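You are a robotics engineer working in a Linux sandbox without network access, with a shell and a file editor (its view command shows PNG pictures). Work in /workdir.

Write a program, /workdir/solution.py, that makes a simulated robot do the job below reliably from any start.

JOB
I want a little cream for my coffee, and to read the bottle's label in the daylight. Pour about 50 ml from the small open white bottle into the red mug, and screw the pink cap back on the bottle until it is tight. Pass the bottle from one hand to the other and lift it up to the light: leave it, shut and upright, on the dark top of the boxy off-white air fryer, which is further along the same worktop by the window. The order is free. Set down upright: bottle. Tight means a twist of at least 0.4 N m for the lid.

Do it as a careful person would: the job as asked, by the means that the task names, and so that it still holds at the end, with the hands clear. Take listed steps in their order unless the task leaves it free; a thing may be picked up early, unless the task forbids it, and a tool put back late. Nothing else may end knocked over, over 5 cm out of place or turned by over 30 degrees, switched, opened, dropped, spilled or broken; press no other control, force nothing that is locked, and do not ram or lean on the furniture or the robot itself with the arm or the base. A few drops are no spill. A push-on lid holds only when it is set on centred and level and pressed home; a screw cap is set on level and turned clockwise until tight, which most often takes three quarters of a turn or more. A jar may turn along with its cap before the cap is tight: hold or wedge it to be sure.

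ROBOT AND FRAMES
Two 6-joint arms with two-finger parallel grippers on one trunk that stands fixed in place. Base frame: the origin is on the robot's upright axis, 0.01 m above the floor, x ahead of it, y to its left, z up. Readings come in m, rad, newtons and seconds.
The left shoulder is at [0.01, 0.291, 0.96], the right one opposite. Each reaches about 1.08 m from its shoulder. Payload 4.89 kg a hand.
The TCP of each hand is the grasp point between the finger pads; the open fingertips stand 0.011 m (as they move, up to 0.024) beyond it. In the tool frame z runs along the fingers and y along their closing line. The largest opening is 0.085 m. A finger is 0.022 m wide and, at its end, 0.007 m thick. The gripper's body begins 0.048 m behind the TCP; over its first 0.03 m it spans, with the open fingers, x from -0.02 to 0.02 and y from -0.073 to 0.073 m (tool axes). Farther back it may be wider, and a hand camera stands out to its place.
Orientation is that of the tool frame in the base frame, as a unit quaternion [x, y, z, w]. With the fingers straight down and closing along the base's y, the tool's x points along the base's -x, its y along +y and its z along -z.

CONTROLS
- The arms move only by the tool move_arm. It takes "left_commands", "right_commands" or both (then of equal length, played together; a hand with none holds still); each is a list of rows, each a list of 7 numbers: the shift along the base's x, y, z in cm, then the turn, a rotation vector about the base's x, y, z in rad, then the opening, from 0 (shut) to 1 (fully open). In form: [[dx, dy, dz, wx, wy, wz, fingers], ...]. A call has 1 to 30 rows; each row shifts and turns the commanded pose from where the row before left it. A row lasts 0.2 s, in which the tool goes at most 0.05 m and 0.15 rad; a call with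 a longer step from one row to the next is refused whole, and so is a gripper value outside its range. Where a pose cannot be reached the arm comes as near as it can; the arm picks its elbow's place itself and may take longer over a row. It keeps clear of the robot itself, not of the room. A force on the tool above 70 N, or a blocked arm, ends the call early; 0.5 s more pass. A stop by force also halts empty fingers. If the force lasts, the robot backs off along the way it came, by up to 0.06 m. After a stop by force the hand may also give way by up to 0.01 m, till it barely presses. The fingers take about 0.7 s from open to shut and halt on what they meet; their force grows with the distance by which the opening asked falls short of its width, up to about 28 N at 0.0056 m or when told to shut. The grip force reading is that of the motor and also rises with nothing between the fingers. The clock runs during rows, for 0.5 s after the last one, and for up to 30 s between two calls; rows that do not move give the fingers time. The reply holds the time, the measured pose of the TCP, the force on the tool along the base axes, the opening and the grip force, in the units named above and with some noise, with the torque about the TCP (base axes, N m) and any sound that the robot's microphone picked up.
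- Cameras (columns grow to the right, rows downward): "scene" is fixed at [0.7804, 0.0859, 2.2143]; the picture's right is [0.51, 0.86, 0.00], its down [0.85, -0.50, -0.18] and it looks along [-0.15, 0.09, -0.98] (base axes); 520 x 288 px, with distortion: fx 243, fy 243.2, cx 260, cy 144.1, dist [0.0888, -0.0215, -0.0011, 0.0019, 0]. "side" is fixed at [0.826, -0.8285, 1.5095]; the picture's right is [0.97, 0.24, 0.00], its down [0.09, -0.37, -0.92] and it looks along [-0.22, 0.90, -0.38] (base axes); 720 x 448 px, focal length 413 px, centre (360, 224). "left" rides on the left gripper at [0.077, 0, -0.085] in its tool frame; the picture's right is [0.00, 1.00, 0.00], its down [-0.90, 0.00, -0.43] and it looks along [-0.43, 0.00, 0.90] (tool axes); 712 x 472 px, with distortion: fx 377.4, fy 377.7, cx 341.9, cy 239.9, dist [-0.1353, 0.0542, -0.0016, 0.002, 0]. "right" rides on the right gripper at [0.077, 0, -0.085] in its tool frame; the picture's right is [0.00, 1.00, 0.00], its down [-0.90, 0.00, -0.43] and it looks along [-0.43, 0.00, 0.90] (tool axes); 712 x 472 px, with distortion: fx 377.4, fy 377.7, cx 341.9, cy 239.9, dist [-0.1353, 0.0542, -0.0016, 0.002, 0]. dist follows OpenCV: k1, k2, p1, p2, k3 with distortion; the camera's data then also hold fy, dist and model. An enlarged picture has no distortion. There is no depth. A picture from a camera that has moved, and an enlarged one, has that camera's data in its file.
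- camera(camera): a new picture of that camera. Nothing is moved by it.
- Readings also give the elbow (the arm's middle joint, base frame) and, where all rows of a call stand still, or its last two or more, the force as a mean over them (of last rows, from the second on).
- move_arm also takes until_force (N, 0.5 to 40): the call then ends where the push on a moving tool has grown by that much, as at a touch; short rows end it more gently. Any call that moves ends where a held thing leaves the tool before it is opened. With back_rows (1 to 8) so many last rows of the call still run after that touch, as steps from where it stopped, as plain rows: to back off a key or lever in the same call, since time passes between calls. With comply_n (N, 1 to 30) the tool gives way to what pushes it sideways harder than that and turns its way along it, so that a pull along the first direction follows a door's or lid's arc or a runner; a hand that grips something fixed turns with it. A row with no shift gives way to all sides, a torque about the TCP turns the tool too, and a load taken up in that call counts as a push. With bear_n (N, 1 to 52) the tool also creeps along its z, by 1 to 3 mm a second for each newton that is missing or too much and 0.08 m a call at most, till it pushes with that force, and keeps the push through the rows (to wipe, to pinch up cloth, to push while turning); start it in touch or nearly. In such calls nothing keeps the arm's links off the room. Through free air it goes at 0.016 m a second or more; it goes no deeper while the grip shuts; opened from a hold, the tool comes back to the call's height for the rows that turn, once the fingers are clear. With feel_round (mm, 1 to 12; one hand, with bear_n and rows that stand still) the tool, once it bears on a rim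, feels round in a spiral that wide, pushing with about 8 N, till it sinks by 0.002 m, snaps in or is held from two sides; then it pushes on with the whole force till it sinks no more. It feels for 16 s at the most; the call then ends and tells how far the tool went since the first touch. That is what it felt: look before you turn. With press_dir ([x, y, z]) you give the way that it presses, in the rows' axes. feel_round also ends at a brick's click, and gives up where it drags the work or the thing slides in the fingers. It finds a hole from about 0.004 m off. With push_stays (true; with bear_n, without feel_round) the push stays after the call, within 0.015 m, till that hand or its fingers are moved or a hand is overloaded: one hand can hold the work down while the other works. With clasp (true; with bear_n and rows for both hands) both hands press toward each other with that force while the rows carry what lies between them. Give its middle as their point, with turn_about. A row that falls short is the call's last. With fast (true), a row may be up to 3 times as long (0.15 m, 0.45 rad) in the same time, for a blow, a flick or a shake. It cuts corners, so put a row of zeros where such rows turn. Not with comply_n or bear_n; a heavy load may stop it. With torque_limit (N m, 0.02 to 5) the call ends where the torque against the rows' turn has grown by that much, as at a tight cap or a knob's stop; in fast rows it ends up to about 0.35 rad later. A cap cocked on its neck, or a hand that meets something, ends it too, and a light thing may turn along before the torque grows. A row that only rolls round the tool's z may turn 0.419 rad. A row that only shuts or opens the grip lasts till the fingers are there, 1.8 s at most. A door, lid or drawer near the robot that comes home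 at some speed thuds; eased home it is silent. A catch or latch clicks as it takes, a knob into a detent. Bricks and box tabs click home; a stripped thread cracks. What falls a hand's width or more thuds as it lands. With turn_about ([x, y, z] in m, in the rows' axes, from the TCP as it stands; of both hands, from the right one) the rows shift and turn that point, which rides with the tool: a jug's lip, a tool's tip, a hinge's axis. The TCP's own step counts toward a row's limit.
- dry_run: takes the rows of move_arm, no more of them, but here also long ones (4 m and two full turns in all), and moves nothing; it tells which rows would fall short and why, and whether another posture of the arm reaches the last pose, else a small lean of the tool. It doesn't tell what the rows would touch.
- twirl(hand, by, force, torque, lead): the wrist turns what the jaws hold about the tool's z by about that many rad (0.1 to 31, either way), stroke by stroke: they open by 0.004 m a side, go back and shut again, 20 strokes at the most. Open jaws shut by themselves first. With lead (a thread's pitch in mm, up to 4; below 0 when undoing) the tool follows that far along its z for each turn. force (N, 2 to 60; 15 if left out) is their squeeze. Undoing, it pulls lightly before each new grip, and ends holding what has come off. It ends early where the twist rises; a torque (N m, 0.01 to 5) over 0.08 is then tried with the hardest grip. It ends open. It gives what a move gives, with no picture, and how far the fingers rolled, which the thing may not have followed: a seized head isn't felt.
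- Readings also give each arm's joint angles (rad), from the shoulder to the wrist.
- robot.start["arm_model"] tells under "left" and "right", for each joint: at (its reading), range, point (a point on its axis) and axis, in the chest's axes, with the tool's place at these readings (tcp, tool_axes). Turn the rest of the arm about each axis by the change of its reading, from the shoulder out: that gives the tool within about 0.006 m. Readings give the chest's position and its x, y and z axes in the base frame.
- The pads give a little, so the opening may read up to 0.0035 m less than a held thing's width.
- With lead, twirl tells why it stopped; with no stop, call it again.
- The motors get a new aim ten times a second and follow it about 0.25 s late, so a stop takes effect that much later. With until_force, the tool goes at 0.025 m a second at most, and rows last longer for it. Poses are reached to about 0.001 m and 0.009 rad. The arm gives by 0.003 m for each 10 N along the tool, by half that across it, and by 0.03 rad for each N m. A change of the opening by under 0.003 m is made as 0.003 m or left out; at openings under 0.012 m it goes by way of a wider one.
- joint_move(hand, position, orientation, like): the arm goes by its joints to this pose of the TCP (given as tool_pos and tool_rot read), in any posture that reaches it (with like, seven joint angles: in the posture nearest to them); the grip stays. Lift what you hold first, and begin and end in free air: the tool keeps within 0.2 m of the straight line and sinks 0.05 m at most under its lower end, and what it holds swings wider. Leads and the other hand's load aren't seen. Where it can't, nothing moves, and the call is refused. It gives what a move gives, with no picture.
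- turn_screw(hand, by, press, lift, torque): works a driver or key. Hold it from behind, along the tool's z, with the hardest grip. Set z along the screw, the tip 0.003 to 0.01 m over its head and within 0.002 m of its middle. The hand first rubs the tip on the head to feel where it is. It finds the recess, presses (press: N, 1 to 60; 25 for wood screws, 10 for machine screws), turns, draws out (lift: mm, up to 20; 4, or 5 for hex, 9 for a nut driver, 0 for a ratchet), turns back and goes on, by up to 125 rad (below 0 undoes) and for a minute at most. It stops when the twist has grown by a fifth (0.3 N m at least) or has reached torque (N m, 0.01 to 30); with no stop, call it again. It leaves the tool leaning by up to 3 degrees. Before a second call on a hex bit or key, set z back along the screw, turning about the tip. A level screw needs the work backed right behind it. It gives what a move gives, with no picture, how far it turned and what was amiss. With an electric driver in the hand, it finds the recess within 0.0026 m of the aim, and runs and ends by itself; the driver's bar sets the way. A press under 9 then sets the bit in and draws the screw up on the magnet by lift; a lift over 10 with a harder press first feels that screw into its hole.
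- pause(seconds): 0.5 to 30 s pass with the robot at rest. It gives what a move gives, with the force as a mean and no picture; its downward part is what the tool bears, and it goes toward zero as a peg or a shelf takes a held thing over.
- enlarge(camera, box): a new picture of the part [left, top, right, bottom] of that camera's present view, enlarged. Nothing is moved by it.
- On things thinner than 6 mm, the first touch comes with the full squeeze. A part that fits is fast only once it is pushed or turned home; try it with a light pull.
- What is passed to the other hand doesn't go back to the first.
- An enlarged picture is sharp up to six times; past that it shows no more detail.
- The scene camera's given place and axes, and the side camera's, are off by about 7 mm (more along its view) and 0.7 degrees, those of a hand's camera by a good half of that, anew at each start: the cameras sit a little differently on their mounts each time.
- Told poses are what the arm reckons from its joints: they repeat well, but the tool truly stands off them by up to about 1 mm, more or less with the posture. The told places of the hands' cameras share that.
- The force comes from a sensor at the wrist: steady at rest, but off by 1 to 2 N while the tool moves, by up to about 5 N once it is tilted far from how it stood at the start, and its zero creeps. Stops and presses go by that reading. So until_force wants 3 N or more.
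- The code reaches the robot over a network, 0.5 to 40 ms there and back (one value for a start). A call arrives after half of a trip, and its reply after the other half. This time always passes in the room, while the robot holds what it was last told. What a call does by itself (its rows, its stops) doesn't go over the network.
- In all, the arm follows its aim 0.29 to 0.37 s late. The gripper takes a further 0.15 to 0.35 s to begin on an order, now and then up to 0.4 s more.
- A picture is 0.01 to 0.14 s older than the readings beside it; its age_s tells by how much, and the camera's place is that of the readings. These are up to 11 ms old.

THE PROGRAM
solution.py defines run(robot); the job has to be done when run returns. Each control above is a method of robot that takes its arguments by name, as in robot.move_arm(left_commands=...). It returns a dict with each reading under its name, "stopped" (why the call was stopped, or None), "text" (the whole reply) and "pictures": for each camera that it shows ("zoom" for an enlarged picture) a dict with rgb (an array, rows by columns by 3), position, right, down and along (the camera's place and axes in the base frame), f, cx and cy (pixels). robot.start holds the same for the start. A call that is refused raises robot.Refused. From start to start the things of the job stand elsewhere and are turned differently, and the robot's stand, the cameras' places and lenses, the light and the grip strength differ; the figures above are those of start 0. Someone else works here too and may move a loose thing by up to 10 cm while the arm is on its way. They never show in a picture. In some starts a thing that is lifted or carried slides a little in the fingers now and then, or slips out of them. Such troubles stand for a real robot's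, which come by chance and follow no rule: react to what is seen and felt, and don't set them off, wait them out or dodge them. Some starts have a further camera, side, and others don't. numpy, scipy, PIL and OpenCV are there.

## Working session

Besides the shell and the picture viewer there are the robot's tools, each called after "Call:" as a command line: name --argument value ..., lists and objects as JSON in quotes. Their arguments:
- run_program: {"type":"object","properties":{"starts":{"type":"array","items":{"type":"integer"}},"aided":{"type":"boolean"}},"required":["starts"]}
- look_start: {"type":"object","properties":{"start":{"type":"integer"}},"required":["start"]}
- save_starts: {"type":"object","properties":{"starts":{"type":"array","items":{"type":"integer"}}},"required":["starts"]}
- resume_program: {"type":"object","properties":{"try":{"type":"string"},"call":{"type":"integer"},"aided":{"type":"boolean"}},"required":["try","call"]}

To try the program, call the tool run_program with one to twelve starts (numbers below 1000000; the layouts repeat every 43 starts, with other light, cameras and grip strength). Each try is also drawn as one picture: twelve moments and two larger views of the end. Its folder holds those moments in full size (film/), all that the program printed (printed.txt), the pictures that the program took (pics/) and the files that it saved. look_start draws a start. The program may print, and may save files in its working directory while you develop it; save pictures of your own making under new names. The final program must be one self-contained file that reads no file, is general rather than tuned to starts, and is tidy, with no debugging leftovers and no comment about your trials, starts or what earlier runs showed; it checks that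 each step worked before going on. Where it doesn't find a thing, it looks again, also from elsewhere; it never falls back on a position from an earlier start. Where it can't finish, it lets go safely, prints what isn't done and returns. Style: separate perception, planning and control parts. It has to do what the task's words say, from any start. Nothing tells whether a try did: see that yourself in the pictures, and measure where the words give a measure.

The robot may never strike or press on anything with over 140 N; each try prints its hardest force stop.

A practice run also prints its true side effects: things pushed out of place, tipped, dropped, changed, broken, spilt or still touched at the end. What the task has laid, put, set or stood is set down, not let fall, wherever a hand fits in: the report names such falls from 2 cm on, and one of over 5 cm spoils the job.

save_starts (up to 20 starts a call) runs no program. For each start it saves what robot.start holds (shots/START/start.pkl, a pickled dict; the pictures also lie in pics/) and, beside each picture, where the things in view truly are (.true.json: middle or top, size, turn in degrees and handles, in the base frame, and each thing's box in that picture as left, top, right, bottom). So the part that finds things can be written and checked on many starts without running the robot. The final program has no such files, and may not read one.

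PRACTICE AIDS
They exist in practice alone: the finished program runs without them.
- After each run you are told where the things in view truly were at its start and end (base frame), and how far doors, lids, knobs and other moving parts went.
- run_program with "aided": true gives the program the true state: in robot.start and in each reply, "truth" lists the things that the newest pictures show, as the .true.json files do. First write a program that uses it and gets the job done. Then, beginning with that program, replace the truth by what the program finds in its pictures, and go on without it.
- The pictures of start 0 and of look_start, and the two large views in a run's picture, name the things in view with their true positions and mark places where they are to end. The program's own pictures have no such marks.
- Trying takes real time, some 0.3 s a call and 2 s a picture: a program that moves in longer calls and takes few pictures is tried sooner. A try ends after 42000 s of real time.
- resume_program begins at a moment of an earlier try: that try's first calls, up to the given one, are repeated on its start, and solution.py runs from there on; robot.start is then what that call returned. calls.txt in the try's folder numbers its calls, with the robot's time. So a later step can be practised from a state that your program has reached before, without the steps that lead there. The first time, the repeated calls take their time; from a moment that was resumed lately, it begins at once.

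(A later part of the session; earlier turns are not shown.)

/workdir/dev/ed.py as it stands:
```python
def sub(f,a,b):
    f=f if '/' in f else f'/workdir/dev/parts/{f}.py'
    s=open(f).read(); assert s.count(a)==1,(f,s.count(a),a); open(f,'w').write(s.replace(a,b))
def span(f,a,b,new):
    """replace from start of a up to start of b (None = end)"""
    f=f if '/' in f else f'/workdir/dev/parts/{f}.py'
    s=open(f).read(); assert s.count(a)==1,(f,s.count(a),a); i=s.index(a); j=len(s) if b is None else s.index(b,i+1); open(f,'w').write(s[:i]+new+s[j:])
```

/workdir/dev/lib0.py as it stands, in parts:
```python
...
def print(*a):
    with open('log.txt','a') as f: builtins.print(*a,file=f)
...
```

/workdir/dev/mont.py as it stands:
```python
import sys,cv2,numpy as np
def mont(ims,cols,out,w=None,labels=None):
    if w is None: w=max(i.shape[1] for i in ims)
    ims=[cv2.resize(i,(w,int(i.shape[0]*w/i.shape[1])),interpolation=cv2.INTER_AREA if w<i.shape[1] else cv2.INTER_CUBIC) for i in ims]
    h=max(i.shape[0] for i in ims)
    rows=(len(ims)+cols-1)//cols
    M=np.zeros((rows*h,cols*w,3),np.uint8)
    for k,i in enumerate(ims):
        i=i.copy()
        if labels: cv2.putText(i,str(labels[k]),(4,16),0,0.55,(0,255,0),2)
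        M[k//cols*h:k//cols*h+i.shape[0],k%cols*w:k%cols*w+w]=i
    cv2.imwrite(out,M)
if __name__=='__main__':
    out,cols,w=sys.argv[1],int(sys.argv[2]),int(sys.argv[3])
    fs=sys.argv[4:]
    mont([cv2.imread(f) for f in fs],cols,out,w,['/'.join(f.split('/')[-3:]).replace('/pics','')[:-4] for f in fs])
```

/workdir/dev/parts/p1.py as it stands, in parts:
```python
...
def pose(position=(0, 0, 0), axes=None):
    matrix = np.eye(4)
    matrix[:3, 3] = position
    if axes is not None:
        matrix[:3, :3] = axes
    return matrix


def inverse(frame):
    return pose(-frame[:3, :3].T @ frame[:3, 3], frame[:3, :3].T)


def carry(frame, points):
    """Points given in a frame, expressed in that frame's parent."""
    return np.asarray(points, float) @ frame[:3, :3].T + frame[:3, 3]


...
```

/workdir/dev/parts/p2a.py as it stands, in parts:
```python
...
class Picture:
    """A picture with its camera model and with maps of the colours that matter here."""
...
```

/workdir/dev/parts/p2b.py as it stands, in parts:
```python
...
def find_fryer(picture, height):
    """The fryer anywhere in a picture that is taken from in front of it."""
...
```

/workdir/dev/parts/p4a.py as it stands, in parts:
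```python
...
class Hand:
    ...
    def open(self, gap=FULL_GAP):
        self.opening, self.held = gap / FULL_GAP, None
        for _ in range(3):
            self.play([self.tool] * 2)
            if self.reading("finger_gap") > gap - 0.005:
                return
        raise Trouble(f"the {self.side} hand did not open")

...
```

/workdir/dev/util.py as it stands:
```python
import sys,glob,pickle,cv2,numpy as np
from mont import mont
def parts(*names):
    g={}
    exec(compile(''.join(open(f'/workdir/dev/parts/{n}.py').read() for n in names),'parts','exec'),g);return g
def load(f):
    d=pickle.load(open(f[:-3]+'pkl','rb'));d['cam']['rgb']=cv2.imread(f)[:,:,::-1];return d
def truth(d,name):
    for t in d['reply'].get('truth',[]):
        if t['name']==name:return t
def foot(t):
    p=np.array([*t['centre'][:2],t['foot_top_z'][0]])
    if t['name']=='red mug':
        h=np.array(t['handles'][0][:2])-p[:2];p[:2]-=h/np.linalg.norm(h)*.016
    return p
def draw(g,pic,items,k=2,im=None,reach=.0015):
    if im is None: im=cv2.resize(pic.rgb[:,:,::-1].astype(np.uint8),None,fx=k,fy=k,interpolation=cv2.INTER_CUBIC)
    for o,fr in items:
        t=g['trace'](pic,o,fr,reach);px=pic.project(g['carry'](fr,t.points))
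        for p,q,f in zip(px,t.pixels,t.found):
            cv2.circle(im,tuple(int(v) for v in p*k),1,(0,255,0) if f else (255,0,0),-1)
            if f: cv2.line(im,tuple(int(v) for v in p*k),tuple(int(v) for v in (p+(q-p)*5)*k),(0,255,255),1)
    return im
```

Call:
run_program --starts '[473,474,475,476,477,478,480,481,482,483,10,18]' --aided true

```text
start 473: the program ran to its end; ended at 251 s after 210 calls; force stops 0; side effects: none; picture: runs/017_start473/film.png
truly, at the start (base frame, m): cream bottle middle [0.825, -0.091, 0.985], turned -74.0 degrees; red mug middle [0.928, -0.225, 0.952], turned -30.0 degrees; air fryer middle [0.843, 0.415, 1.056], turned -85.0 degrees
truly, at the end (base frame, m): cream bottle middle [0.83, 0.409, 1.285], turned 45.0 degrees; red mug middle [0.928, -0.225, 0.952], turned -30.0 degrees; air fryer middle [0.843, 0.415, 1.056], turned -85.0 degrees; air fryer timer dial middle [0.701, 0.344, 1.142], turned to 0.0 degrees (shut 0.0, open 270.0); sugar bowl middle [0.714, 0.123, 0.932], turned 5.0 degrees; air fryer basket middle [0.756, 0.408, 0.993], slid to 0.0 (shut 0.0, open 0.195); lid middle [0.83, 0.409, 1.36], turned -48.0 degrees
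truly, parts that move: air fryer timer dial turns from 0 (shut) to 270 (open) degrees: 0 at the start, 0 to 0 on the way, 0 at the end; air fryer temperature dial turns from 0 (shut) to 270 (open) degrees: 0 at the start, 0 to 0 on the way, 0 at the end; can crusher ram slides from 0 (shut) to 100 (open) mm: 0 at the start, 0 to 0 on the way, 0 at the end; can crusher lever turns from 0 (shut) to 125 (open) degrees: 0 at the start, 0 to 0 on the way, 0 at the end; air fryer basket slides from 0 (shut) to 195 (open) mm: 0 at the start, 0 to 0 on the way, 0 at the end; small yellow food box lid turns from 0 (shut) to 115 (open) degrees: -0 at the start, -0 to -0 on the way, -0 at the end; food box cupboard right door turns from 0 (shut) to 95 (open) degrees: 0 at the start, 0 to 0 on the way, 0 at the end; sandwich press plate turns from 0 (shut) to 100 (open) degrees: -0 at the start, -0 to -0 on the way, -0 at the end
Done: about 51 ml are in the mug, and the shut bottle stands on the air fryer.

start 474: the program ran to its end; ended at 278 s after 226 calls; force stops 0; side effects: cream bottle is still touched; picture: runs/017_start474/film.png
truly, at the start (base frame, m): cream bottle middle [0.876, -0.047, 0.979], turned -167.0 degrees; red mug middle [0.771, -0.229, 0.946], turned 89.0 degrees; air fryer middle [0.871, 0.449, 1.05], turned -84.0 degrees
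truly, at the end (base frame, m): cream bottle middle [0.857, 0.448, 1.281], turned -43.0 degrees; red mug middle [0.771, -0.229, 0.946], turned 89.0 degrees; air fryer middle [0.871, 0.449, 1.05], turned -84.0 degrees; lid middle [0.85, 0.447, 1.355], turned -42.0 degrees; air fryer temperature dial middle [0.719, 0.492, 1.136], turned to 0.0 degrees (shut 0.0, open 270.0); air fryer timer dial middle [0.73, 0.376, 1.136], turned to 0.0 degrees (shut 0.0, open 270.0); air fryer basket middle [0.785, 0.44, 0.987], slid to 0.0 (shut 0.0, open 0.195); measuring jug middle [0.964, 0.19, 0.965], turned -154.0 degrees; pot of basil middle [1.101, 0.612, 1.025], turned 26.0 degrees; air fryer plug middle [1.229, 0.535, 1.04], turned -84.0 degrees; sandwich press plate middle [0.815, 0.785, 0.993], turned to -0.0 degrees (shut 0.0, open 100.0)
truly, parts that move: air fryer timer dial turns from 0 (shut) to 270 (open) degrees: 0 at the start, 0 to 0 on the way, 0 at the end; air fryer temperature dial turns from 0 (shut) to 270 (open) degrees: 0 at the start, 0 to 0 on the way, 0 at the end; can crusher ram slides from 0 (shut) to 100 (open) mm: 0 at the start, 0 to 0 on the way, 0 at the end; can crusher lever turns from 0 (shut) to 125 (open) degrees: 0 at the start, 0 to 0 on the way, 0 at the end; air fryer basket slides from 0 (shut) to 195 (open) mm: 0 at the start, 0 to 0 on the way, 0 at the end; small yellow food box lid turns from 0 (shut) to 115 (open) degrees: -0 at the start, -0 to -0 on the way, -0 at the end; food box cupboard right door turns from 0 (shut) to 95 (open) degrees: 0 at the start, 0 to 0 on the way, 0 at the end; sandwich press plate turns from 0 (shut) to 100 (open) degrees: -0 at the start, -0 to -0 on the way, -0 at the end
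Stopped because the left hand did not arrive: the pose is out of its reach. Not done: standing the bottle on the air fryer.

start 475: the program ran to its end; ended at 280 s after 250 calls; force stops 0; side effects: none; picture: runs/017_start475/film.png
truly, at the start (base frame, m): cream bottle middle [0.898, -0.089, 0.972], turned -87.0 degrees; red mug middle [0.927, -0.217, 0.939], turned -23.0 degrees; air fryer middle [0.792, 0.402, 1.043], turned -94.0 degrees; air fryer timer dial middle [0.64, 0.355, 1.129], turned to 0.0 degrees (shut 0.0, open 270.0)
truly, at the end (base frame, m): cream bottle middle [0.777, 0.399, 1.272], turned 29.0 degrees; red mug middle [0.927, -0.217, 0.939], turned -23.0 degrees; air fryer middle [0.792, 0.402, 1.043], turned -94.0 degrees; air fryer timer dial middle [0.64, 0.355, 1.129], turned to 0.0 degrees (shut 0.0, open 270.0); air fryer temperature dial middle [0.649, 0.471, 1.129], turned to 0.0 degrees (shut 0.0, open 270.0); lid middle [0.777, 0.399, 1.346], turned -44.0 degrees; air fryer basket middle [0.705, 0.408, 0.979], slid to 0.0 (shut 0.0, open 0.195); sugar bowl middle [0.727, 0.088, 0.918], turned 5.0 degrees
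truly, parts that move: air fryer timer dial turns from 0 (shut) to 270 (open) degrees: 0 at the start, 0 to 0 on the way, 0 at the end; air fryer temperature dial turns from 0 (shut) to 270 (open) degrees: 0 at the start, 0 to 0 on the way, 0 at the end; air fryer basket slides from 0 (shut) to 195 (open) mm: 0 at the start, 0 to 0 on the way, 0 at the end; can crusher ram slides from 0 (shut) to 100 (open) mm: 0 at the start, 0 to 0 on the way, 0 at the end; can crusher lever turns from 0 (shut) to 125 (open) degrees: 0 at the start, 0 to 0 on the way, 0 at the end; food box cupboard right door turns from 0 (shut) to 95 (open) degrees: 0 at the start, 0 to 0 on the way, 0 at the end; sandwich press plate turns from 0 (shut) to 100 (open) degrees: -0 at the start, -0 to -0 on the way, -0 at the end
Done: about 49 ml are in the mug, and the shut bottle stands on the air fryer.

start 476: the program ran to its end; ended at 13 s after 9 calls; force stops 0; side effects: none; picture: runs/017_start476/film.png
truly, at the start (base frame, m): cream bottle middle [0.848, -0.143, 0.974], turned 126.0 degrees; red mug middle [0.792, -0.285, 0.941], turned 30.0 degrees; air fryer middle [0.857, 0.291, 1.045], turned -84.0 degrees; air fryer timer dial middle [0.717, 0.217, 1.131], turned to 0.0 degrees (shut 0.0, open 270.0)
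truly, at the end (base frame, m): cream bottle middle [0.848, -0.143, 0.974], turned 126.0 degrees; red mug middle [0.792, -0.285, 0.941], turned 30.0 degrees; air fryer middle [0.857, 0.291, 1.045], turned -84.0 degrees; air fryer timer dial middle [0.717, 0.217, 1.131], turned to 0.0 degrees (shut 0.0, open 270.0)
truly, parts that move: air fryer timer dial turns from 0 (shut) to 270 (open) degrees: 0 at the start, 0 to 0 on the way, 0 at the end; air fryer temperature dial turns from 0 (shut) to 270 (open) degrees: 0 at the start, 0 to 0 on the way, 0 at the end
Stopped because the air fryer was not found. Not done: pouring the cream, passing the bottle to the other hand, screwing the cap on, standing the bottle on the air fryer.

start 477: the program ran to its end; ended at 24 s after 14 calls; force stops 0; side effects: none; picture: runs/017_start477/film.png
truly, at the start (base frame, m): cream bottle middle [0.895, -0.172, 0.971], turned 122.0 degrees; red mug middle [0.722, -0.384, 0.938], turned 117.0 degrees; air fryer middle [0.879, 0.269, 1.042], turned -100.0 degrees
truly, at the end (base frame, m): cream bottle middle [0.895, -0.172, 0.971], turned 122.0 degrees; red mug middle [0.722, -0.384, 0.938], turned 117.0 degrees; air fryer middle [0.879, 0.269, 1.042], turned -100.0 degrees; air fryer timer dial middle [0.724, 0.236, 1.128], turned to 0.0 degrees (shut 0.0, open 270.0); air fryer temperature dial middle [0.743, 0.35, 1.128], turned to 0.0 degrees (shut 0.0, open 270.0)
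truly, parts that move: air fryer timer dial turns from 0 (shut) to 270 (open) degrees: 0 at the start, 0 to 0 on the way, 0 at the end; air fryer temperature dial turns from 0 (shut) to 270 (open) degrees: 0 at the start, 0 to 0 on the way, 0 at the end; can crusher ram slides from 0 (shut) to 100 (open) mm: 0 at the start, 0 to 0 on the way, 0 at the end
Stopped because the robot refused a joint_move call: it found no way there; nothing moved. Not done: pouring the cream, passing the bottle to the other hand, screwing the cap on, standing the bottle on the air fryer.

start 478: the program ran to its end; ended at 355 s after 304 calls; force stops 0; side effects: none; picture: runs/017_start478/film.png
truly, at the start (base frame, m): cream bottle middle [0.821, -0.132, 0.979], turned -47.0 degrees; red mug middle [0.752, -0.265, 0.947], turned 69.0 degrees; air fryer middle [0.803, 0.346, 1.051], turned -86.0 degrees; air fryer timer dial middle [0.66, 0.276, 1.137], turned to 0.0 degrees (shut 0.0, open 270.0)
truly, at the end (base frame, m): cream bottle middle [0.784, 0.338, 1.28], turned 68.0 degrees; red mug middle [0.752, -0.265, 0.947], turned 69.0 degrees; air fryer middle [0.803, 0.346, 1.051], turned -86.0 degrees; air fryer timer dial middle [0.66, 0.276, 1.137], turned to 0.0 degrees (shut 0.0, open 270.0); air fryer temperature dial middle [0.651, 0.392, 1.137], turned to 0.0 degrees (shut 0.0, open 270.0); air fryer basket middle [0.716, 0.339, 0.987], slid to 0.0 (shut 0.0, open 0.195); lid middle [0.784, 0.338, 1.354], turned -67.0 degrees; sugar bowl middle [0.67, 0.054, 0.926], turned 4.0 degrees
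truly, parts that move: air fryer timer dial turns from 0 (shut) to 270 (open) degrees: 0 at the start, 0 to 0 on the way, 0 at the end; air fryer temperature dial turns from 0 (shut) to 270 (open) degrees: 0 at the start, 0 to 0 on the way, 0 at the end; air fryer basket slides from 0 (shut) to 195 (open) mm: 0 at the start, 0 to 0 on the way, 0 at the end; can crusher ram slides from 0 (shut) to 100 (open) mm: 0 at the start, 0 to 0 on the way, 0 at the end; can crusher lever turns from 0 (shut) to 125 (open) degrees: 0 at the start, 0 to 0 on the way, 0 at the end; sandwich press switch turns from -7 (shut) to 7 (open) degrees: -7 at the start, -7 to -7 on the way, -7 at the end; sandwich press plate turns from 0 (shut) to 100 (open) degrees: -0 at the start, -0 to -0 on the way, -0 at the end
Done: about 55 ml are in the mug, and the shut bottle stands on the air fryer.

start 480: the program ran to its end; ended at 242 s after 207 calls; force stops 0; side effects: none; picture: runs/017_start480/film.png
truly, at the start (base frame, m): cream bottle middle [0.8, -0.017, 0.97], turned 14.0 degrees; red mug middle [0.868, -0.2, 0.937], turned -29.0 degrees; air fryer middle [0.828, 0.38, 1.041], turned -87.0 degrees
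truly, at the end (base frame, m): cream bottle middle [0.815, 0.371, 1.27], turned 112.0 degrees; red mug middle [0.868, -0.2, 0.937], turned -29.0 degrees; air fryer middle [0.828, 0.38, 1.041], turned -87.0 degrees; air fryer timer dial middle [0.683, 0.315, 1.127], turned to 0.0 degrees (shut 0.0, open 270.0); air fryer temperature dial middle [0.678, 0.431, 1.127], turned to 0.0 degrees (shut 0.0, open 270.0); air fryer basket middle [0.741, 0.376, 0.978], slid to 0.0 (shut 0.0, open 0.195); lid middle [0.815, 0.371, 1.345], turned -50.0 degrees; sugar bowl middle [0.685, 0.093, 0.916], turned 3.0 degrees
truly, parts that move: air fryer timer dial turns from 0 (shut) to 270 (open) degrees: 0 at the start, 0 to 0 on the way, 0 at the end; air fryer temperature dial turns from 0 (shut) to 270 (open) degrees: 0 at the start, 0 to 0 on the way, 0 at the end; air fryer basket slides from 0 (shut) to 195 (open) mm: 0 at the start, 0 to 0 on the way, 0 at the end; can crusher ram slides from 0 (shut) to 100 (open) mm: 0 at the start, 0 to 0 on the way, 0 at the end; can crusher lever turns from 0 (shut) to 125 (open) degrees: 0 at the start, 0 to 0 on the way, 0 at the end; food box cupboard right door turns from 0 (shut) to 95 (open) degrees: 0 at the start, 0 to 0 on the way, 0 at the end; sandwich press plate turns from 0 (shut) to 100 (open) degrees: -0 at the start, -0 to -0 on the way, -0 at the end
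Done: about 51 ml are in the mug, and the shut bottle stands on the air fryer.

start 481: the program ran to its end; ended at 255 s after 205 calls; force stops 0; side effects: none; picture: runs/017_start481/film.png
truly, at the start (base frame, m): cream bottle middle [0.826, -0.274, 0.973], turned 79.0 degrees; red mug middle [0.798, -0.419, 0.94], turned -3.0 degrees; air fryer middle [0.898, 0.183, 1.044], turned -96.0 degrees
truly, at the end (base frame, m): cream bottle middle [0.89, 0.184, 1.273], turned -175.0 degrees; red mug middle [0.798, -0.419, 0.94], turned -3.0 degrees; air fryer middle [0.898, 0.183, 1.044], turned -96.0 degrees; air fryer temperature dial middle [0.758, 0.257, 1.13], turned to 0.0 degrees (shut 0.0, open 270.0); air fryer timer dial middle [0.745, 0.142, 1.13], turned to 0.0 degrees (shut 0.0, open 270.0); air fryer basket middle [0.812, 0.192, 0.981], slid to 0.0 (shut 0.0, open 0.195)
truly, parts that move: air fryer timer dial turns from 0 (shut) to 270 (open) degrees: 0 at the start, 0 to 0 on the way, 0 at the end; air fryer temperature dial turns from 0 (shut) to 270 (open) degrees: 0 at the start, 0 to 0 on the way, 0 at the end; can crusher ram slides from 0 (shut) to 100 (open) mm: 0 at the start, 0 to 0 on the way, 0 at the end; can crusher lever turns from 0 (shut) to 125 (open) degrees: 0 at the start, 0 to 0 on the way, 0 at the end; air fryer basket slides from 0 (shut) to 195 (open) mm: 0 at the start, 0 to 0 on the way, 0 at the end; sandwich press switch turns from -7 (shut) to 7 (open) degrees: -7 at the start, -7 to -7 on the way, -7 at the end; food box cupboard right door turns from 0 (shut) to 95 (open) degrees: 0 at the start, 0 to 0 on the way, 0 at the end; sandwich press plate turns from 0 (shut) to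 100 (open) degrees: -0 at the start, -0 to -0 on the way, -0 at the end
Done: about 51 ml are in the mug, and the shut bottle stands on the air fryer.

start 482: the program ran to its end; ended at 198 s after 163 calls; force stops 0; side effects: cream bottle is still touched; picture: runs/017_start482/film.png
truly, at the start (base frame, m): cream bottle middle [0.894, -0.235, 0.974], turned -54.0 degrees; red mug middle [0.769, -0.313, 0.941], turned -151.0 degrees; air fryer middle [0.874, 0.251, 1.045], turned -99.0 degrees
truly, at the end (base frame, m): cream bottle middle [0.5, 0.24, 1.154], turned 89.0 degrees; red mug middle [0.769, -0.313, 0.941], turned -151.0 degrees; air fryer middle [0.874, 0.251, 1.045], turned -99.0 degrees; air fryer timer dial middle [0.719, 0.216, 1.131], turned to 0.0 degrees (shut 0.0, open 270.0); air fryer temperature dial middle [0.737, 0.331, 1.131], turned to 0.0 degrees (shut 0.0, open 270.0); air fryer basket middle [0.788, 0.264, 0.981], slid to 0.0 (shut 0.0, open 0.195); sugar bowl middle [0.739, -0.028, 0.92], turned -2.0 degrees; sandwich press switch middle [0.774, 0.481, 0.922], turned to -7.0 degrees (shut -7.0, open 7.0); lid middle [0.774, -0.16, 0.903], turned -2.0 degrees
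truly, parts that move: air fryer timer dial turns from 0 (shut) to 270 (open) degrees: 0 at the start, 0 to 0 on the way, 0 at the end; air fryer temperature dial turns from 0 (shut) to 270 (open) degrees: 0 at the start, 0 to 0 on the way, 0 at the end; can crusher ram slides from 0 (shut) to 100 (open) mm: 0 at the start, 0 to 0 on the way, 0 at the end; can crusher lever turns from 0 (shut) to 125 (open) degrees: 0 at the start, 0 to 0 on the way, 0 at the end; air fryer basket slides from 0 (shut) to 195 (open) mm: 0 at the start, 0 to 0 on the way, 0 at the end; sandwich press switch turns from -7 (shut) to 7 (open) degrees: -7 at the start, -7 to -7 on the way, -7 at the end
Stopped because the robot refused a joint_move call: it found no way there; nothing moved. Not done: screwing the cap on, standing the bottle on the air fryer.

start 483: the program ran to its end; ended at 254 s after 211 calls; force stops 0; side effects: none; picture: runs/017_start483/film.png
truly, at the start (base frame, m): cream bottle middle [0.9, -0.172, 0.973], turned 41.0 degrees; red mug middle [0.9, -0.356, 0.94], turned -77.0 degrees; air fryer middle [0.931, 0.255, 1.044], turned -94.0 degrees
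truly, at the end (base frame, m): cream bottle middle [0.894, 0.252, 1.273], turned 154.0 degrees; red mug middle [0.9, -0.356, 0.94], turned -77.0 degrees; air fryer middle [0.931, 0.255, 1.044], turned -94.0 degrees; air fryer timer dial middle [0.78, 0.207, 1.13], turned to 0.0 degrees (shut 0.0, open 270.0); air fryer temperature dial middle [0.788, 0.323, 1.13], turned to 0.0 degrees (shut 0.0, open 270.0)
truly, parts that move: air fryer timer dial turns from 0 (shut) to 270 (open) degrees: 0 at the start, 0 to 0 on the way, 0 at the end; air fryer temperature dial turns from 0 (shut) to 270 (open) degrees: 0 at the start, 0 to 0 on the way, 0 at the end; can crusher ram slides from 0 (shut) to 100 (open) mm: 0 at the start, 0 to 0 on the way, 0 at the end; can crusher lever turns from 0 (shut) to 125 (open) degrees: 0 at the start, 0 to 0 on the way, 0 at the end; air fryer basket slides from 0 (shut) to 195 (open) mm: 0 at the start, 0 to 0 on the way, 0 at the end; sandwich press switch turns from -7 (shut) to 7 (open) degrees: -7 at the start, -7 to -7 on the way, -7 at the end; food box cupboard right door turns from 0 (shut) to 95 (open) degrees: 0 at the start, 0 to 0 on the way, 0 at the end; sandwich press plate turns from 0 (shut) to 100 (open) degrees: -0 at the start, -0 to -0 on the way, -0 at the end
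Done: about 50 ml are in the mug, and the shut bottle stands on the air fryer.

start 10: the program ran to its end; ended at 239 s after 200 calls; force stops 0; side effects: none; picture: runs/017_start10/film.png
truly, at the start (base frame, m): cream bottle middle [0.9, -0.172, 0.982], turned 41.0 degrees; red mug middle [0.9, -0.356, 0.95], turned -77.0 degrees; air fryer middle [0.931, 0.255, 1.054], turned -94.0 degrees
truly, at the end (base frame, m): cream bottle middle [0.89, 0.251, 1.283], turned 154.0 degrees; red mug middle [0.9, -0.356, 0.95], turned -77.0 degrees; air fryer middle [0.931, 0.255, 1.054], turned -94.0 degrees; air fryer timer dial middle [0.78, 0.207, 1.14], turned to 0.0 degrees (shut 0.0, open 270.0); air fryer temperature dial middle [0.788, 0.323, 1.14], turned to 0.0 degrees (shut 0.0, open 270.0)
truly, parts that move: air fryer timer dial turns from 0 (shut) to 270 (open) degrees: 0 at the start, 0 to 0 on the way, 0 at the end; air fryer temperature dial turns from 0 (shut) to 270 (open) degrees: 0 at the start, 0 to 0 on the way, 0 at the end; can crusher ram slides from 0 (shut) to 100 (open) mm: 0 at the start, 0 to 0 on the way, 0 at the end; can crusher lever turns from 0 (shut) to 125 (open) degrees: 0 at the start, 0 to 0 on the way, 0 at the end; air fryer basket slides from 0 (shut) to 195 (open) mm: 0 at the start, 0 to 0 on the way, 0 at the end; sandwich press switch turns from -7 (shut) to 7 (open) degrees: -7 at the start, -7 to -7 on the way, -7 at the end; food box cupboard right door turns from 0 (shut) to 95 (open) degrees: 0 at the start, 0 to 0 on the way, 0 at the end; sandwich press plate turns from 0 (shut) to 100 (open) degrees: -0 at the start, -0 to -0 on the way, -0 at the end
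Done: about 47 ml are in the mug, and the shut bottle stands on the air fryer.

start 18: the program ran to its end; ended at 244 s after 204 calls; force stops 0; side effects: none; picture: runs/017_start18/film.png
truly, at the start (base frame, m): cream bottle middle [0.9, -0.098, 0.978], turned 175.0 degrees; red mug middle [0.894, -0.278, 0.945], turned 147.0 degrees; air fryer middle [0.895, 0.323, 1.049], turned -91.0 degrees
truly, at the end (base frame, m): cream bottle middle [0.881, 0.324, 1.278], turned -76.0 degrees; red mug middle [0.894, -0.278, 0.945], turned 147.0 degrees; air fryer middle [0.895, 0.323, 1.049], turned -91.0 degrees; air fryer basket middle [0.809, 0.324, 0.986], slid to 0.0 (shut 0.0, open 0.195)
truly, parts that move: air fryer timer dial turns from 0 (shut) to 270 (open) degrees: 0 at the start, 0 to 0 on the way, 0 at the end; air fryer temperature dial turns from 0 (shut) to 270 (open) degrees: 0 at the start, 0 to 0 on the way, 0 at the end; can crusher ram slides from 0 (shut) to 100 (open) mm: 0 at the start, 0 to 0 on the way, 0 at the end; can crusher lever turns from 0 (shut) to 125 (open) degrees: 0 at the start, 0 to 0 on the way, 0 at the end; air fryer basket slides from 0 (shut) to 195 (open) mm: 0 at the start, 0 to 0 on the way, 0 at the end; food box cupboard right door turns from 0 (shut) to 95 (open) degrees: 0 at the start, 0 to 0 on the way, 0 at the end; sandwich press plate turns from 0 (shut) to 100 (open) degrees: -0 at the start, -0 to -0 on the way, -0 at the end
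Done: about 49 ml are in the mug, and the shut bottle stands on the air fryer.
```

```bash
cd /workdir && python3 dev/summ.py 017
```

```text
== 017_start10 L10 81.2:12 82.2:25 82.6:30 83.1:39 83.2:48 69.2:47 69.2:46 69.2:47 | mugq 0.33 grip 77.1 76.9
   q fryer 0.97 bottle 0.76 cap 0.94 mug 0.94 held .99 .98 .97 .99 .90 .74 .75 .76 .74 .36 .31 c&n ('0.85', '0.81') twist 0.64@4.60
== 017_start18 L18 81.2:17 81.8:28 82.2:34 82.6:35 83.1:40 83.2:49 69.2:48 69.2:50 69.2:47 | mugq 0.41 grip 78.6 78.8
   q fryer 1.00 bottle 0.76 cap 0.98 mug 0.90 held .93 .92 .94 .93 .93 .81 .81 .72 .80 .58 .56 c&n ('0.72', '0.84') twist 0.64@4.60
== 017_start473 L0 78.8:- 79.2:0 80.4:9 81.5:22 82.1:28 82.7:31 83.3:43 83.4:44 83.6:49 69.6:49 69.6:51 69.6:51 | mugq 0.38 grip 78.1 78.1
   q fryer 0.92 bottle 0.76 cap 0.96 mug 0.90 held .94 .94 .94 .95 .92 .83 .83 .75 .69 .62 .61 c&n ('0.63', '0.84') twist 0.67@4.67
== 017_start474 L1 80.0:4 81.2:15 82.1:30 82.3:30 83.0:38 83.2:41 83.4:50 69.4:48 69.4:47 69.4:48 | mugq 0.45 grip 80.6 80.9
   q fryer 0.89 bottle 0.90 cap 1.00 mug 0.87 held .92 .90 .88 .91 .92 .89 .92 .89 .88 .86 .77 .86 .35 .22 c&n ('0.67', '0.78') twist 0.64@4.60
    [25] >> put_back ; [33] lift_off -> False ; [33] >> start_over ; [226] !! set_down the left hand did not arrive: the pose is out of its reach ; [226] !! stand_on_fryer the left hand did not arrive: the pose is out of its reach ; [226] !! work the left hand did not arrive: the pose is out of its reach
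== 017_start475 L2 76.4:- 76.8:- 77.2:- 77.6:- 78.0:- 78.4:0 78.8:0 79.2:0 79.6:0 80.0:3 80.4:7 80.8:11 81.2:13 81.6:22 82.0:27 82.4:31 68.4:30 68.4:30 68.4:31 82.4:35 82.8:38 83.1:41 83.3:43 83.5:44 83.7:48 69.7:46 69.7:48 69.7:48 | mugq 0.39 grip 79.2 79.1
   q fryer 0.86 bottle 0.76 cap 1.00 mug 0.92 held .96 .96 .95 .97 .95 .79 .74 .73 .69 .63 .66 c&n ('0.82', '0.83') twist 0.63@4.60
== 017_start476 L3  | mugq  grip
   q fryer 0.39 bottle  cap  mug  held c&n twist
    [9] !! locate_fryer the air fryer was not found ; [9] !! work the air fryer was not found
== 017_start477 L4  | mugq  grip
   q fryer 0.97 bottle  cap  mug  held c&n twist
    [14] !! work the robot refused a joint_move call: it found no way there; nothing moved
== 017_start478 L5 81.2:14 82.0:22 82.8:31 83.1:40 83.2:41 83.5:44 83.7:49 69.7:53 69.7:54 69.7:54 | mugq 0.49 grip 80.3 80.6
   q fryer 0.97 bottle 0.77 cap 1.00 mug 0.87 held .94 .95 .94 .92 .89 .75 .78 .72 .79 .88 .90 .90 .63 .47 c&n ('0.59', '0.88') ('0.73', '0.87') ('0.81', '0.87') ('0.79', '0.89') twist 0.63@4.88
    [172] screw_on -> False ; [191] screw_on -> False ; [219] screw_on -> False
== 017_start480 L7 81.2:12 82.2:22 82.8:30 83.3:39 83.4:44 83.6:44 83.8:48 69.8:51 69.8:52 69.8:50 | mugq 0.48 grip 79.0 78.9
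   q fryer 0.94 bottle 0.75 cap 0.98 mug 0.93 held .95 .95 .94 .93 .93 .81 .79 .72 .86 .69 .51 c&n ('0.76', '0.88') twist 0.63@4.60
== 017_start481 L8 80.0:3 81.2:14 82.1:30 82.3:32 82.8:33 83.4:39 83.6:50 69.6:51 69.6:51 69.6:50 | mugq 0.44 grip 77.9 77.9
   q fryer 1.00 bottle 0.75 cap 1.00 mug 0.88 held .97 .98 .97 .98 .92 .83 .79 .81 .75 .71 .33 c&n ('0.78', '0.87') twist 0.66@4.60
== 017_start482 L9 81.2:22 81.4:23 82.4:34 82.5:38 82.8:37 83.3:43 83.5:50 69.5:51 69.5:52 69.5:52 | mugq 0.42 grip 77.7 78.1
   q fryer 1.00 bottle 0.91 cap  mug 0.91 held .95 .95 .81 .94 .95 .95 .95 .91 .78 .74 .77 c&n twist
    [26] STOP right move_arm stopped in row 3 (right hand): the held thing left the tool; the commanded pose is no ; [26] >> put_back ; [29] lift_off -> False ; [29] >> start_over ; [163] !! fetch the robot refused a joint_move call: it found no way there; nothing moved ; [163] !! run the robot refused a joint_move call: it found no way there; nothing moved ; [163] !! work the robot refused a joint_move call: it found no way there; nothing moved
== 017_start483 L10 80.0:- 80.4:5 81.6:16 82.5:23 83.2:33 83.4:39 83.6:39 84.0:44 84.1:51 70.1:49 70.1:49 70.1:49 | mugq 0.43 grip 78.3 77.9
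   q fryer 1.00 bottle 0.76 cap 0.94 mug 0.92 held .96 .96 .97 .97 .93 .74 .69 .72 .72 .56 .40 c&n ('0.80', '0.81') twist 0.63@4.60
```

```bash
cd /workdir; ls -ld --time-style=full-iso runs/01[567]_start4[37][13] solution.py | awk '{print $7,$9}'; sed -n '/>> stand_on/,$p' runs/017_start474/log.txt | cut -c1-160; tail -3 runs/017_start474/calls.txt | cut -c1-300; sed -n '/>> lift_off/,/start_over/p' runs/017_start474/log.txt | head -24| cut -c1-150; sed -n '/>> lift_off/,/start_over/p' runs/017_start482/log.txt | head -16| cut -c1-250; cat runs/017_start476/log.txt | grep find_; tail -4 runs/017_start477/calls.txt | cut -c1-400;  tail -3 runs/017_start482/calls.txt | cut -c1-400
```

```text
01:08:27.400843620 runs/015_start431
01:02:29.692828532 runs/015_start433
01:38:10.040918808 runs/016_start431
01:37:53.892918127 runs/016_start433
02:51:35.505104623 runs/017_start473
01:39:03.991304206 solution.py
[222|270.0] >> stand_on_fryer
[223|270.0] find_held -> q=0.35 [-77.3, 0.9, 49.1] z[0.804, 0.003, -0.595]
[223|270.0] >> bring
[225|276.8]    T cream bottle [0.857, 0.45, 1.313] 5
[225|276.8]    T lid [0.851, 0.449, 1.387] 5
[225|276.8] find_held -> q=0.22 [-53.2, 3.4, 18.6] z[0.92, -0.02, -0.391]
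[225|276.8] bring -> [0.8626, 0.4483, 1.2004]
[225|276.8] >> set_down
[226|278.5] !! set_down the left hand did not arrive: the pose is out of its reach
[226|278.5] !! stand_on_fryer the left hand did not arrive: the pose is out of its reach
[226|278.5] !! work the left hand did not arrive: the pose is out of its reach
[226|278.5] >> let_go_safely
224 276.8 s move_arm
225 276.8 s camera
226 278.5 s move_arm
[20|32.8] >> lift_off
[21|34.5]    F right move_arm [875.6, -45.2, 978.2] R [0.3, -1.4, 4.7] 0.03 0.0592 L [-0.2, -0.1, 0.3] 0.0 0.0852 roll 0.01
[23|35.5]    T cream bottle [0.876, -0.046, 0.991] 1
[23|35.5] find_held -> q=0.92 [-76.9, 0.1, 11.4] z[0.99, -0.004, -0.141]
[25|37.4]    T cream bottle [0.876, -0.046, 0.982] 1
[25|37.4] find_held -> q=0.90 [-103.4, 0.7, 14.8] z[0.991, -0.013, -0.133]
[25|37.4] >> put_back
[27|39.1] find_held -> q=0.88 [-103.4, 0.9, 14.9] z[0.991, -0.015, -0.133]
[27|39.1] >> set_down
[28|40.3]    F right pause [875.9, -45.0, 1008.0] R [0.7, -1.1, 1.8] 0.0 0.0584 L [-0.5, -0.2, -0.1] 0.0 0.0852 roll 0.01
[29|41.1]    F right move_arm [876.0, -44.9, 1006.6] R [0.5, -1.3, 2.5] 0.04 0.0584 L [-0.5, 0.0, 0.1] 0.0 0.0852 roll 0.01
[30|42.0]    F right move_arm [876.2, -44.9, 1005.0] R [0.1, -1.3, 2.7] 0.03 0.0584 L [-0.6, -0.2, -0.2] 0.0 0.0852 roll 0.01
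[31|42.8]    F right move_arm [875.4, -45.1, 1005.2] R [0.3, -1.1, 3.5] -0.01 0.0584 L [-0.5, -0.3, -0.2] 0.0 0.0852 roll 0.01
[32|43.6]    F right move_arm [875.3, -45.4, 1005.2] R [-0.1, -2.3, 10.1] 0.05 0.0584 L [-0.4, -0.1, 0.2] 0.0 0.0852 roll 0.02
[33|45.7]    F right move_arm [875.3, -45.5, 1005.1] R [0.5, -1.2, 4.4] 0.03 0.0808 L [-0.1, -0.1, 0.0] -0.01 0.0852 roll 0.02
[33|45.7] lift_off -> False
[33|45.7] >> start_over
[53|83.4] >> lift_off
[54|85.5]    F right move_arm [876.2, -45.4, 978.7] R [-0.5, -2.0, 4.3] 0.08 0.0592 L [0.1, 0.1, -0.2] -0.01 0.0852 roll 0.02
[56|86.5]    T cream bottle [0.876, -0.046, 0.991] 0
[56|86.5] find_held -> q=0.91 [-77.6, -0.1, 10.8] z[0.99, -0.007, -0.139]
[58|87.8]    T cream bottle [0.876, -0.046, 1.01] 0
[58|87.8] find_held -> q=0.92 [-77.5, -0.0, 10.5] z[0.99, -0.007, -0.138]
[60|89.2]    T cream bottle [0.875, -0.046, 1.04] 0
[20|32.6] >> lift_off
[21|34.6]    F right move_arm [894.2, -235.7, 972.6] R [2.8, 1.3, 3.2] -0.39 0.0588 L [-0.1, 0.1, 0.1] 0.01 0.0852 roll 0.13
[23|35.7]    T cream bottle [0.894, -0.235, 0.985] 0
[23|35.7] find_held -> q=0.95 [-77.3, -0.6, 11.2] z[0.99, 0.004, -0.141]
[25|36.9]    T cream bottle [0.894, -0.235, 1.004] 0
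[25|36.9] find_held -> q=0.95 [-77.0, -0.5, 11.2] z[0.99, 0.004, -0.141]
[26|38.6] STOP right move_arm stopped in row 3 (right hand): the held thing left the tool; the commanded pose is now the measured one
[26|38.6] >> put_back
[27|40.1]    T cream bottle [0.895, -0.237, 0.974] 2
[28|40.1] find_held -> q=0.81 [-136.8, 1.8, 24.7] z[0.988, -0.02, -0.152]
[28|40.1] >> set_down
[29|41.9]    F right move_arm [894.6, -235.6, 1033.3] R [2.3, 1.0, 3.2] -0.33 0.08 L [0.1, -0.3, 0.2] 0.01 0.0852 roll 0.13
[29|41.9] lift_off -> False
[29|41.9] >> start_over
[49|78.5] >> lift_off
[50|81.0]    F right move_arm [893.4, -239.4, 972.7] R [1.9, 1.6, 3.7] -0.42 0.0588 L [0.3, 0.0, 0.4] 0.01 0.0852 roll 0.13
[3|3.6] find_fryer -> q=0.64 [849.0, 288.0, 904.1] z[0.0, 0.0, 1.0]
[5|6.0] find_fryer -> q=0.39 [906.0, -521.2, 903.2] z[0.0, 0.0, 1.0]
[7|9.7] find_fryer -> q=0.65 [844.0, 291.2, 905.5] z[0.0, 0.0, 1.0]
[9|12.8] find_fryer -> q=0.67 [848.5, 286.7, 903.1] z[0.0, 0.0, 1.0]
10 15.0 s camera
11 18.5 s move_arm
12 18.6 s camera
13 23.4 s move_arm
160 193.2 s move_arm
161 196.1 s move_arm
162 197.5 s move_arm
```

```bash
cd /workdir && sed -n '/>> aim/,/>> tighten/p' runs/017_start478/log.txt | sed 's/ move_arm//; s/   F //; s/ L \[.*//' | cut -c1-160 | awk '!/^\[.*right \[/ || /, [3-9]\.[0-9]\] /' | head -70; python3 dev/mont.py /tmp/m.png 3 530 $(ls runs/017_start476/x*left.png | head -2) $(ls runs/017_start478/x*Z.png | head -4)
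```

```text
[144|172.8] >> aim
[147|178.4]    T cream bottle [0.539, 0.001, 1.16] 0
[147|178.4]    T lid [0.538, 0.0, 1.307] 0
[147|178.4] find_held -> q=0.79 [-41.0, 0.5, 10.4] z[0.965, -0.001, -0.262]
[150|180.3]    T cream bottle [0.541, 0.0, 1.158] 0
[150|180.3]    T lid [0.54, 0.0, 1.276] 0
[154|184.4]    T lid [0.54, -0.001, 1.276] 0
[156|187.5]    T lid [0.541, -0.001, 1.283] 1
[156|187.5] find_cap_and_neck -> (q=0.59 [0.0, 0.0, 24.9] z[-0.003, -0.005, -1.0], q=0.88 [541.4, -0.2, 1079.9] z[-0.005, -0.003, 1.0])
[156|187.5] aim -> True
[156|187.5] >> screw_on
[158|190.2]    T lid [0.541, -0.001, 1.256] 1
[158|190.2] right pause [539.8, -1.1, 1266.2] R [0.1, 0.0, 0.0] 0.01 0.0368
[172|204.4] screw_on -> False
[172|204.4] >> aim
[175|206.1]    T cream bottle [0.54, 0.0, 1.159] 0
[175|206.1]    T lid [0.54, 0.0, 1.313] 1
[175|206.1] find_held -> q=0.88 [-40.8, -0.3, 10.4] z[0.966, 0.001, -0.26]
[178|208.1]    T cream bottle [0.539, 0.001, 1.158] 1
[178|208.1]    T lid [0.541, 0.001, 1.284] 0
[180|213.4]    T lid [0.54, 0.001, 1.287] 1
[184|219.7]    T lid [0.541, 0.003, 1.287] 1
[184|219.7] find_cap_and_neck -> (q=0.73 [-0.1, 0.0, 14.5] z[-0.003, -0.005, -1.0], q=0.87 [538.9, -0.1, 1080.3] z[0.007, 0.006, 1.0])
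[184|219.7] aim -> True
[184|219.7] >> screw_on
[186|222.6]    T cream bottle [0.539, 0.0, 1.158] 1
[186|222.6]    T lid [0.541, 0.001, 1.249] 1
[186|222.6] right pause [540.4, 0.6, 1255.8] R [-0.2, 0.6, -0.3] 0.01 0.0368
[190|226.1] right [540.3, 1.3, 1251.2] R [0.2, -0.6, 3.9] 0.0 0.0368
[191|228.2] screw_on -> False
[191|228.2] >> aim
[194|230.2]    T cream bottle [0.541, 0.001, 1.158] 0
[194|230.2]    T lid [0.541, 0.0, 1.307] 1
[194|230.2] find_held -> q=0.90 [-40.6, -0.5, 10.2] z[0.966, 0.001, -0.258]
[197|232.3]    T cream bottle [0.54, -0.001, 1.158] 0
[197|232.3]    T lid [0.541, -0.001, 1.277] 1
[199|237.7]    T lid [0.539, -0.002, 1.276] 1
[201|240.8]    T lid [0.541, -0.003, 1.277] 1
[203|243.9]    T lid [0.542, -0.001, 1.277] 1
[203|243.9] find_cap_and_neck -> (q=0.81 [0.1, -0.1, 14.3] z[-0.003, -0.005, -1.0], q=0.87 [539.8, -0.4, 1079.9] z[0.001, -0.005, 1.0])
[203|243.9] aim -> True
[203|243.9] >> screw_on
[205|246.6]    T lid [0.54, -0.001, 1.249] 1
[205|246.6] right pause [539.0, -0.8, 1255.3] R [-0.1, 0.2, 0.1] 0.01 0.0368
[219|260.8] screw_on -> False
[219|260.8] >> aim
[222|262.5]    T cream bottle [0.54, 0.0, 1.159] 1
[222|262.5]    T lid [0.541, -0.001, 1.311] 0
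[222|262.5] find_held -> q=0.90 [-40.9, -0.3, 10.3] z[0.967, 0.0, -0.253]
[225|264.5]    T cream bottle [0.54, 0.0, 1.158] 0
[225|264.5]    T lid [0.54, 0.0, 1.281] 0
[227|269.8]    T lid [0.541, 0.0, 1.283] 1
[229|272.9]    T lid [0.54, 0.002, 1.283] 1
[231|276.1]    T lid [0.537, 0.0, 1.283] 1
[231|276.1] find_cap_and_neck -> (q=0.79 [0.3, 0.2, 7.2] z[-0.003, -0.005, -1.0], q=0.89 [539.4, 0.3, 1080.3] z[0.003, -0.001, 1.0])
[231|276.1] aim -> True
[231|276.1] >> screw_on
[233|279.0]    T lid [0.54, 0.0, 1.249] 0
[233|279.0] right pause [539.8, 0.2, 1248.9] R [-0.4, 0.6, -0.2] 0.0 0.0365
[243|288.1] right [539.0, 0.4, 1235.4] R [1.5, -0.7, 3.0] 0.02 0.0365
[243|288.1] >> tighten
```

View /tmp/m.png

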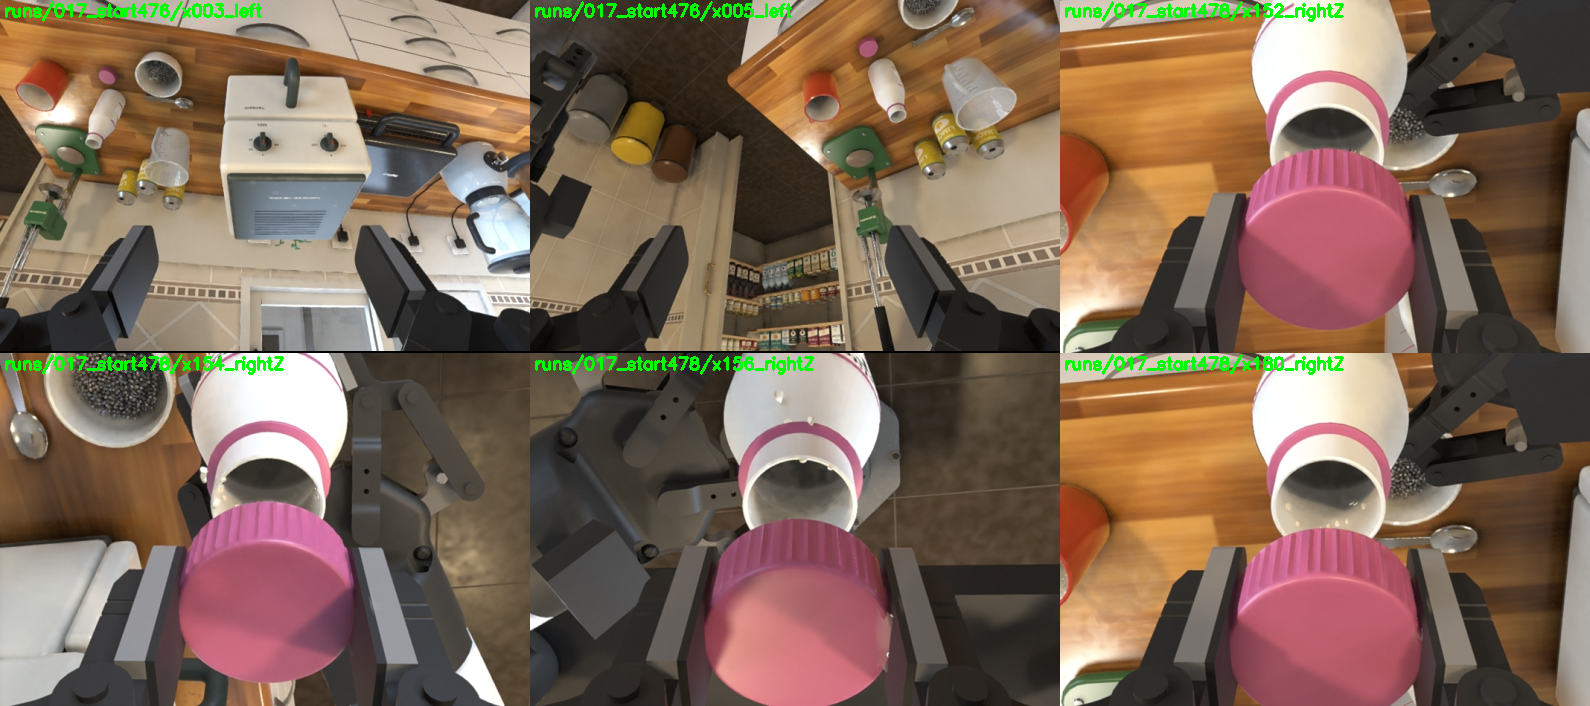

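```bash
cd /workdir && cat > dev/slips.py <<'EOF'
from util import *
sys.path.insert(0,'/workdir');g=parts('p1');globals().update({k:v for k,v in g.items() if not k.startswith('__')})
for run in sorted(sum((glob.glob('/workdir/runs/'+a+'*') for a in sys.argv[1:]),[])):
    last={};out=[]
    for f in sorted(glob.glob(run+'/x*.pkl')):
        d=pickle.load(open(f,'rb'));r=d['reply']
        for side in('right','left'):
            T=pose(r[side+'_tool_pos'],Rotation.from_quat(r[side+'_tool_rot']).as_matrix())
            for nm in('cream bottle','lid'):
                t=truth(d,nm)
                if not t or d['helds'].get(side) is None or (nm=='lid')!=(r[side+'_finger_gap']<.045):continue
                p=carry(inverse(T),t['centre'])*1000;k=(side,nm)
                if k in last and np.linalg.norm(p-last[k])>2.2: out.append(f"{f.split('/x')[-1][:3]}|{r['time_s']:.0f}s {side[0]} {nm[-6:]} {np.round(p-last[k]).astype(int).tolist()} t{t['tilt']}")
                last[k]=p
    print(run[-8:],' ; '.join(out))
EOF
python3 dev/slips.py 017; sed -n '/>> tighten/,/>> stand_on/p' runs/017_start474/log.txt | sed 's/ move_arm//; s/   F //' | tail -9 | cut -c1-140
cat > dev/t_fry.py <<'EOF'
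from util import *
g=parts('p1','p2a','p2b');globals().update({k:v for k,v in g.items() if not k.startswith('__')})
d=load('runs/017_start476/x003_left.png');p=Picture(d['cam']);s=find_fryer(p,.9);print(s.quality)
im=draw(g,p,[(fryer_outline,s.frame)],k=4,reach=.0045);cv2.imwrite('/tmp/m.png',im[800:1400,1100:2100])
EOF
python3 dev/t_fry.py
```

```text
_start10 
_start18 121|135s r bottle [-4, 0, -2] t4
start473 156|188s r lid [-2, 0, -4] t0
start474 025|37s r bottle [-27, 0, 3] t1 ; 056|86s r bottle [26, -1, -4] t0 ; 166|206s l bottle [-11, -1, -2] t4 ; 177|224s l bottle [-2, 0, -1] t5 ; 221|267s l bottle [-3, 0, 0] t1 ; 225|277s l bottle [-15, 0, 0] t5
start475 
start476 
start477 
start478 031|45s r bottle [-2, 0, -1] t54 ; 156|188s r lid [0, 0, -7] t1 ; 180|213s r lid [-1, 0, -3] t1 ; 222|262s r lid [0, 1, -4] t0
start480 
start481 121|140s r bottle [-4, -1, 0] t2
start482 
start483 
[217|263.0] right [540.3, -0.6, 1248.6] R [-1.0, 0.5, 4.7] 0.53 0.0368 L [0.6, 0.9, -8.9] -0.61 0.0572 roll 1.9
[218|263.8] right [540.0, 0.0, 1248.7] R [0.0, -1.4, 4.9] 0.64 0.0368 L [0.2, 2.0, -9.0] -0.7 0.0572 roll 1.96
[218|263.8] tighten -> 4.6000
[218|263.8] screw_on -> True
[218|263.8] >> let_go
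[219|265.2] right [540.1, -0.1, 1246.6] R [-0.1, -0.2, -0.3] 0.02 0.056 L [-0.4, 0.8, -3.8] -0.03 0.0572 roll 1.98
[221|266.7]    T cream bottle [0.539, 0.001, 1.157] 1
[221|266.7]    T lid [0.539, 0.002, 1.231] 1
[222|270.0] >> stand_on_fryer
0.6388888888888888
```

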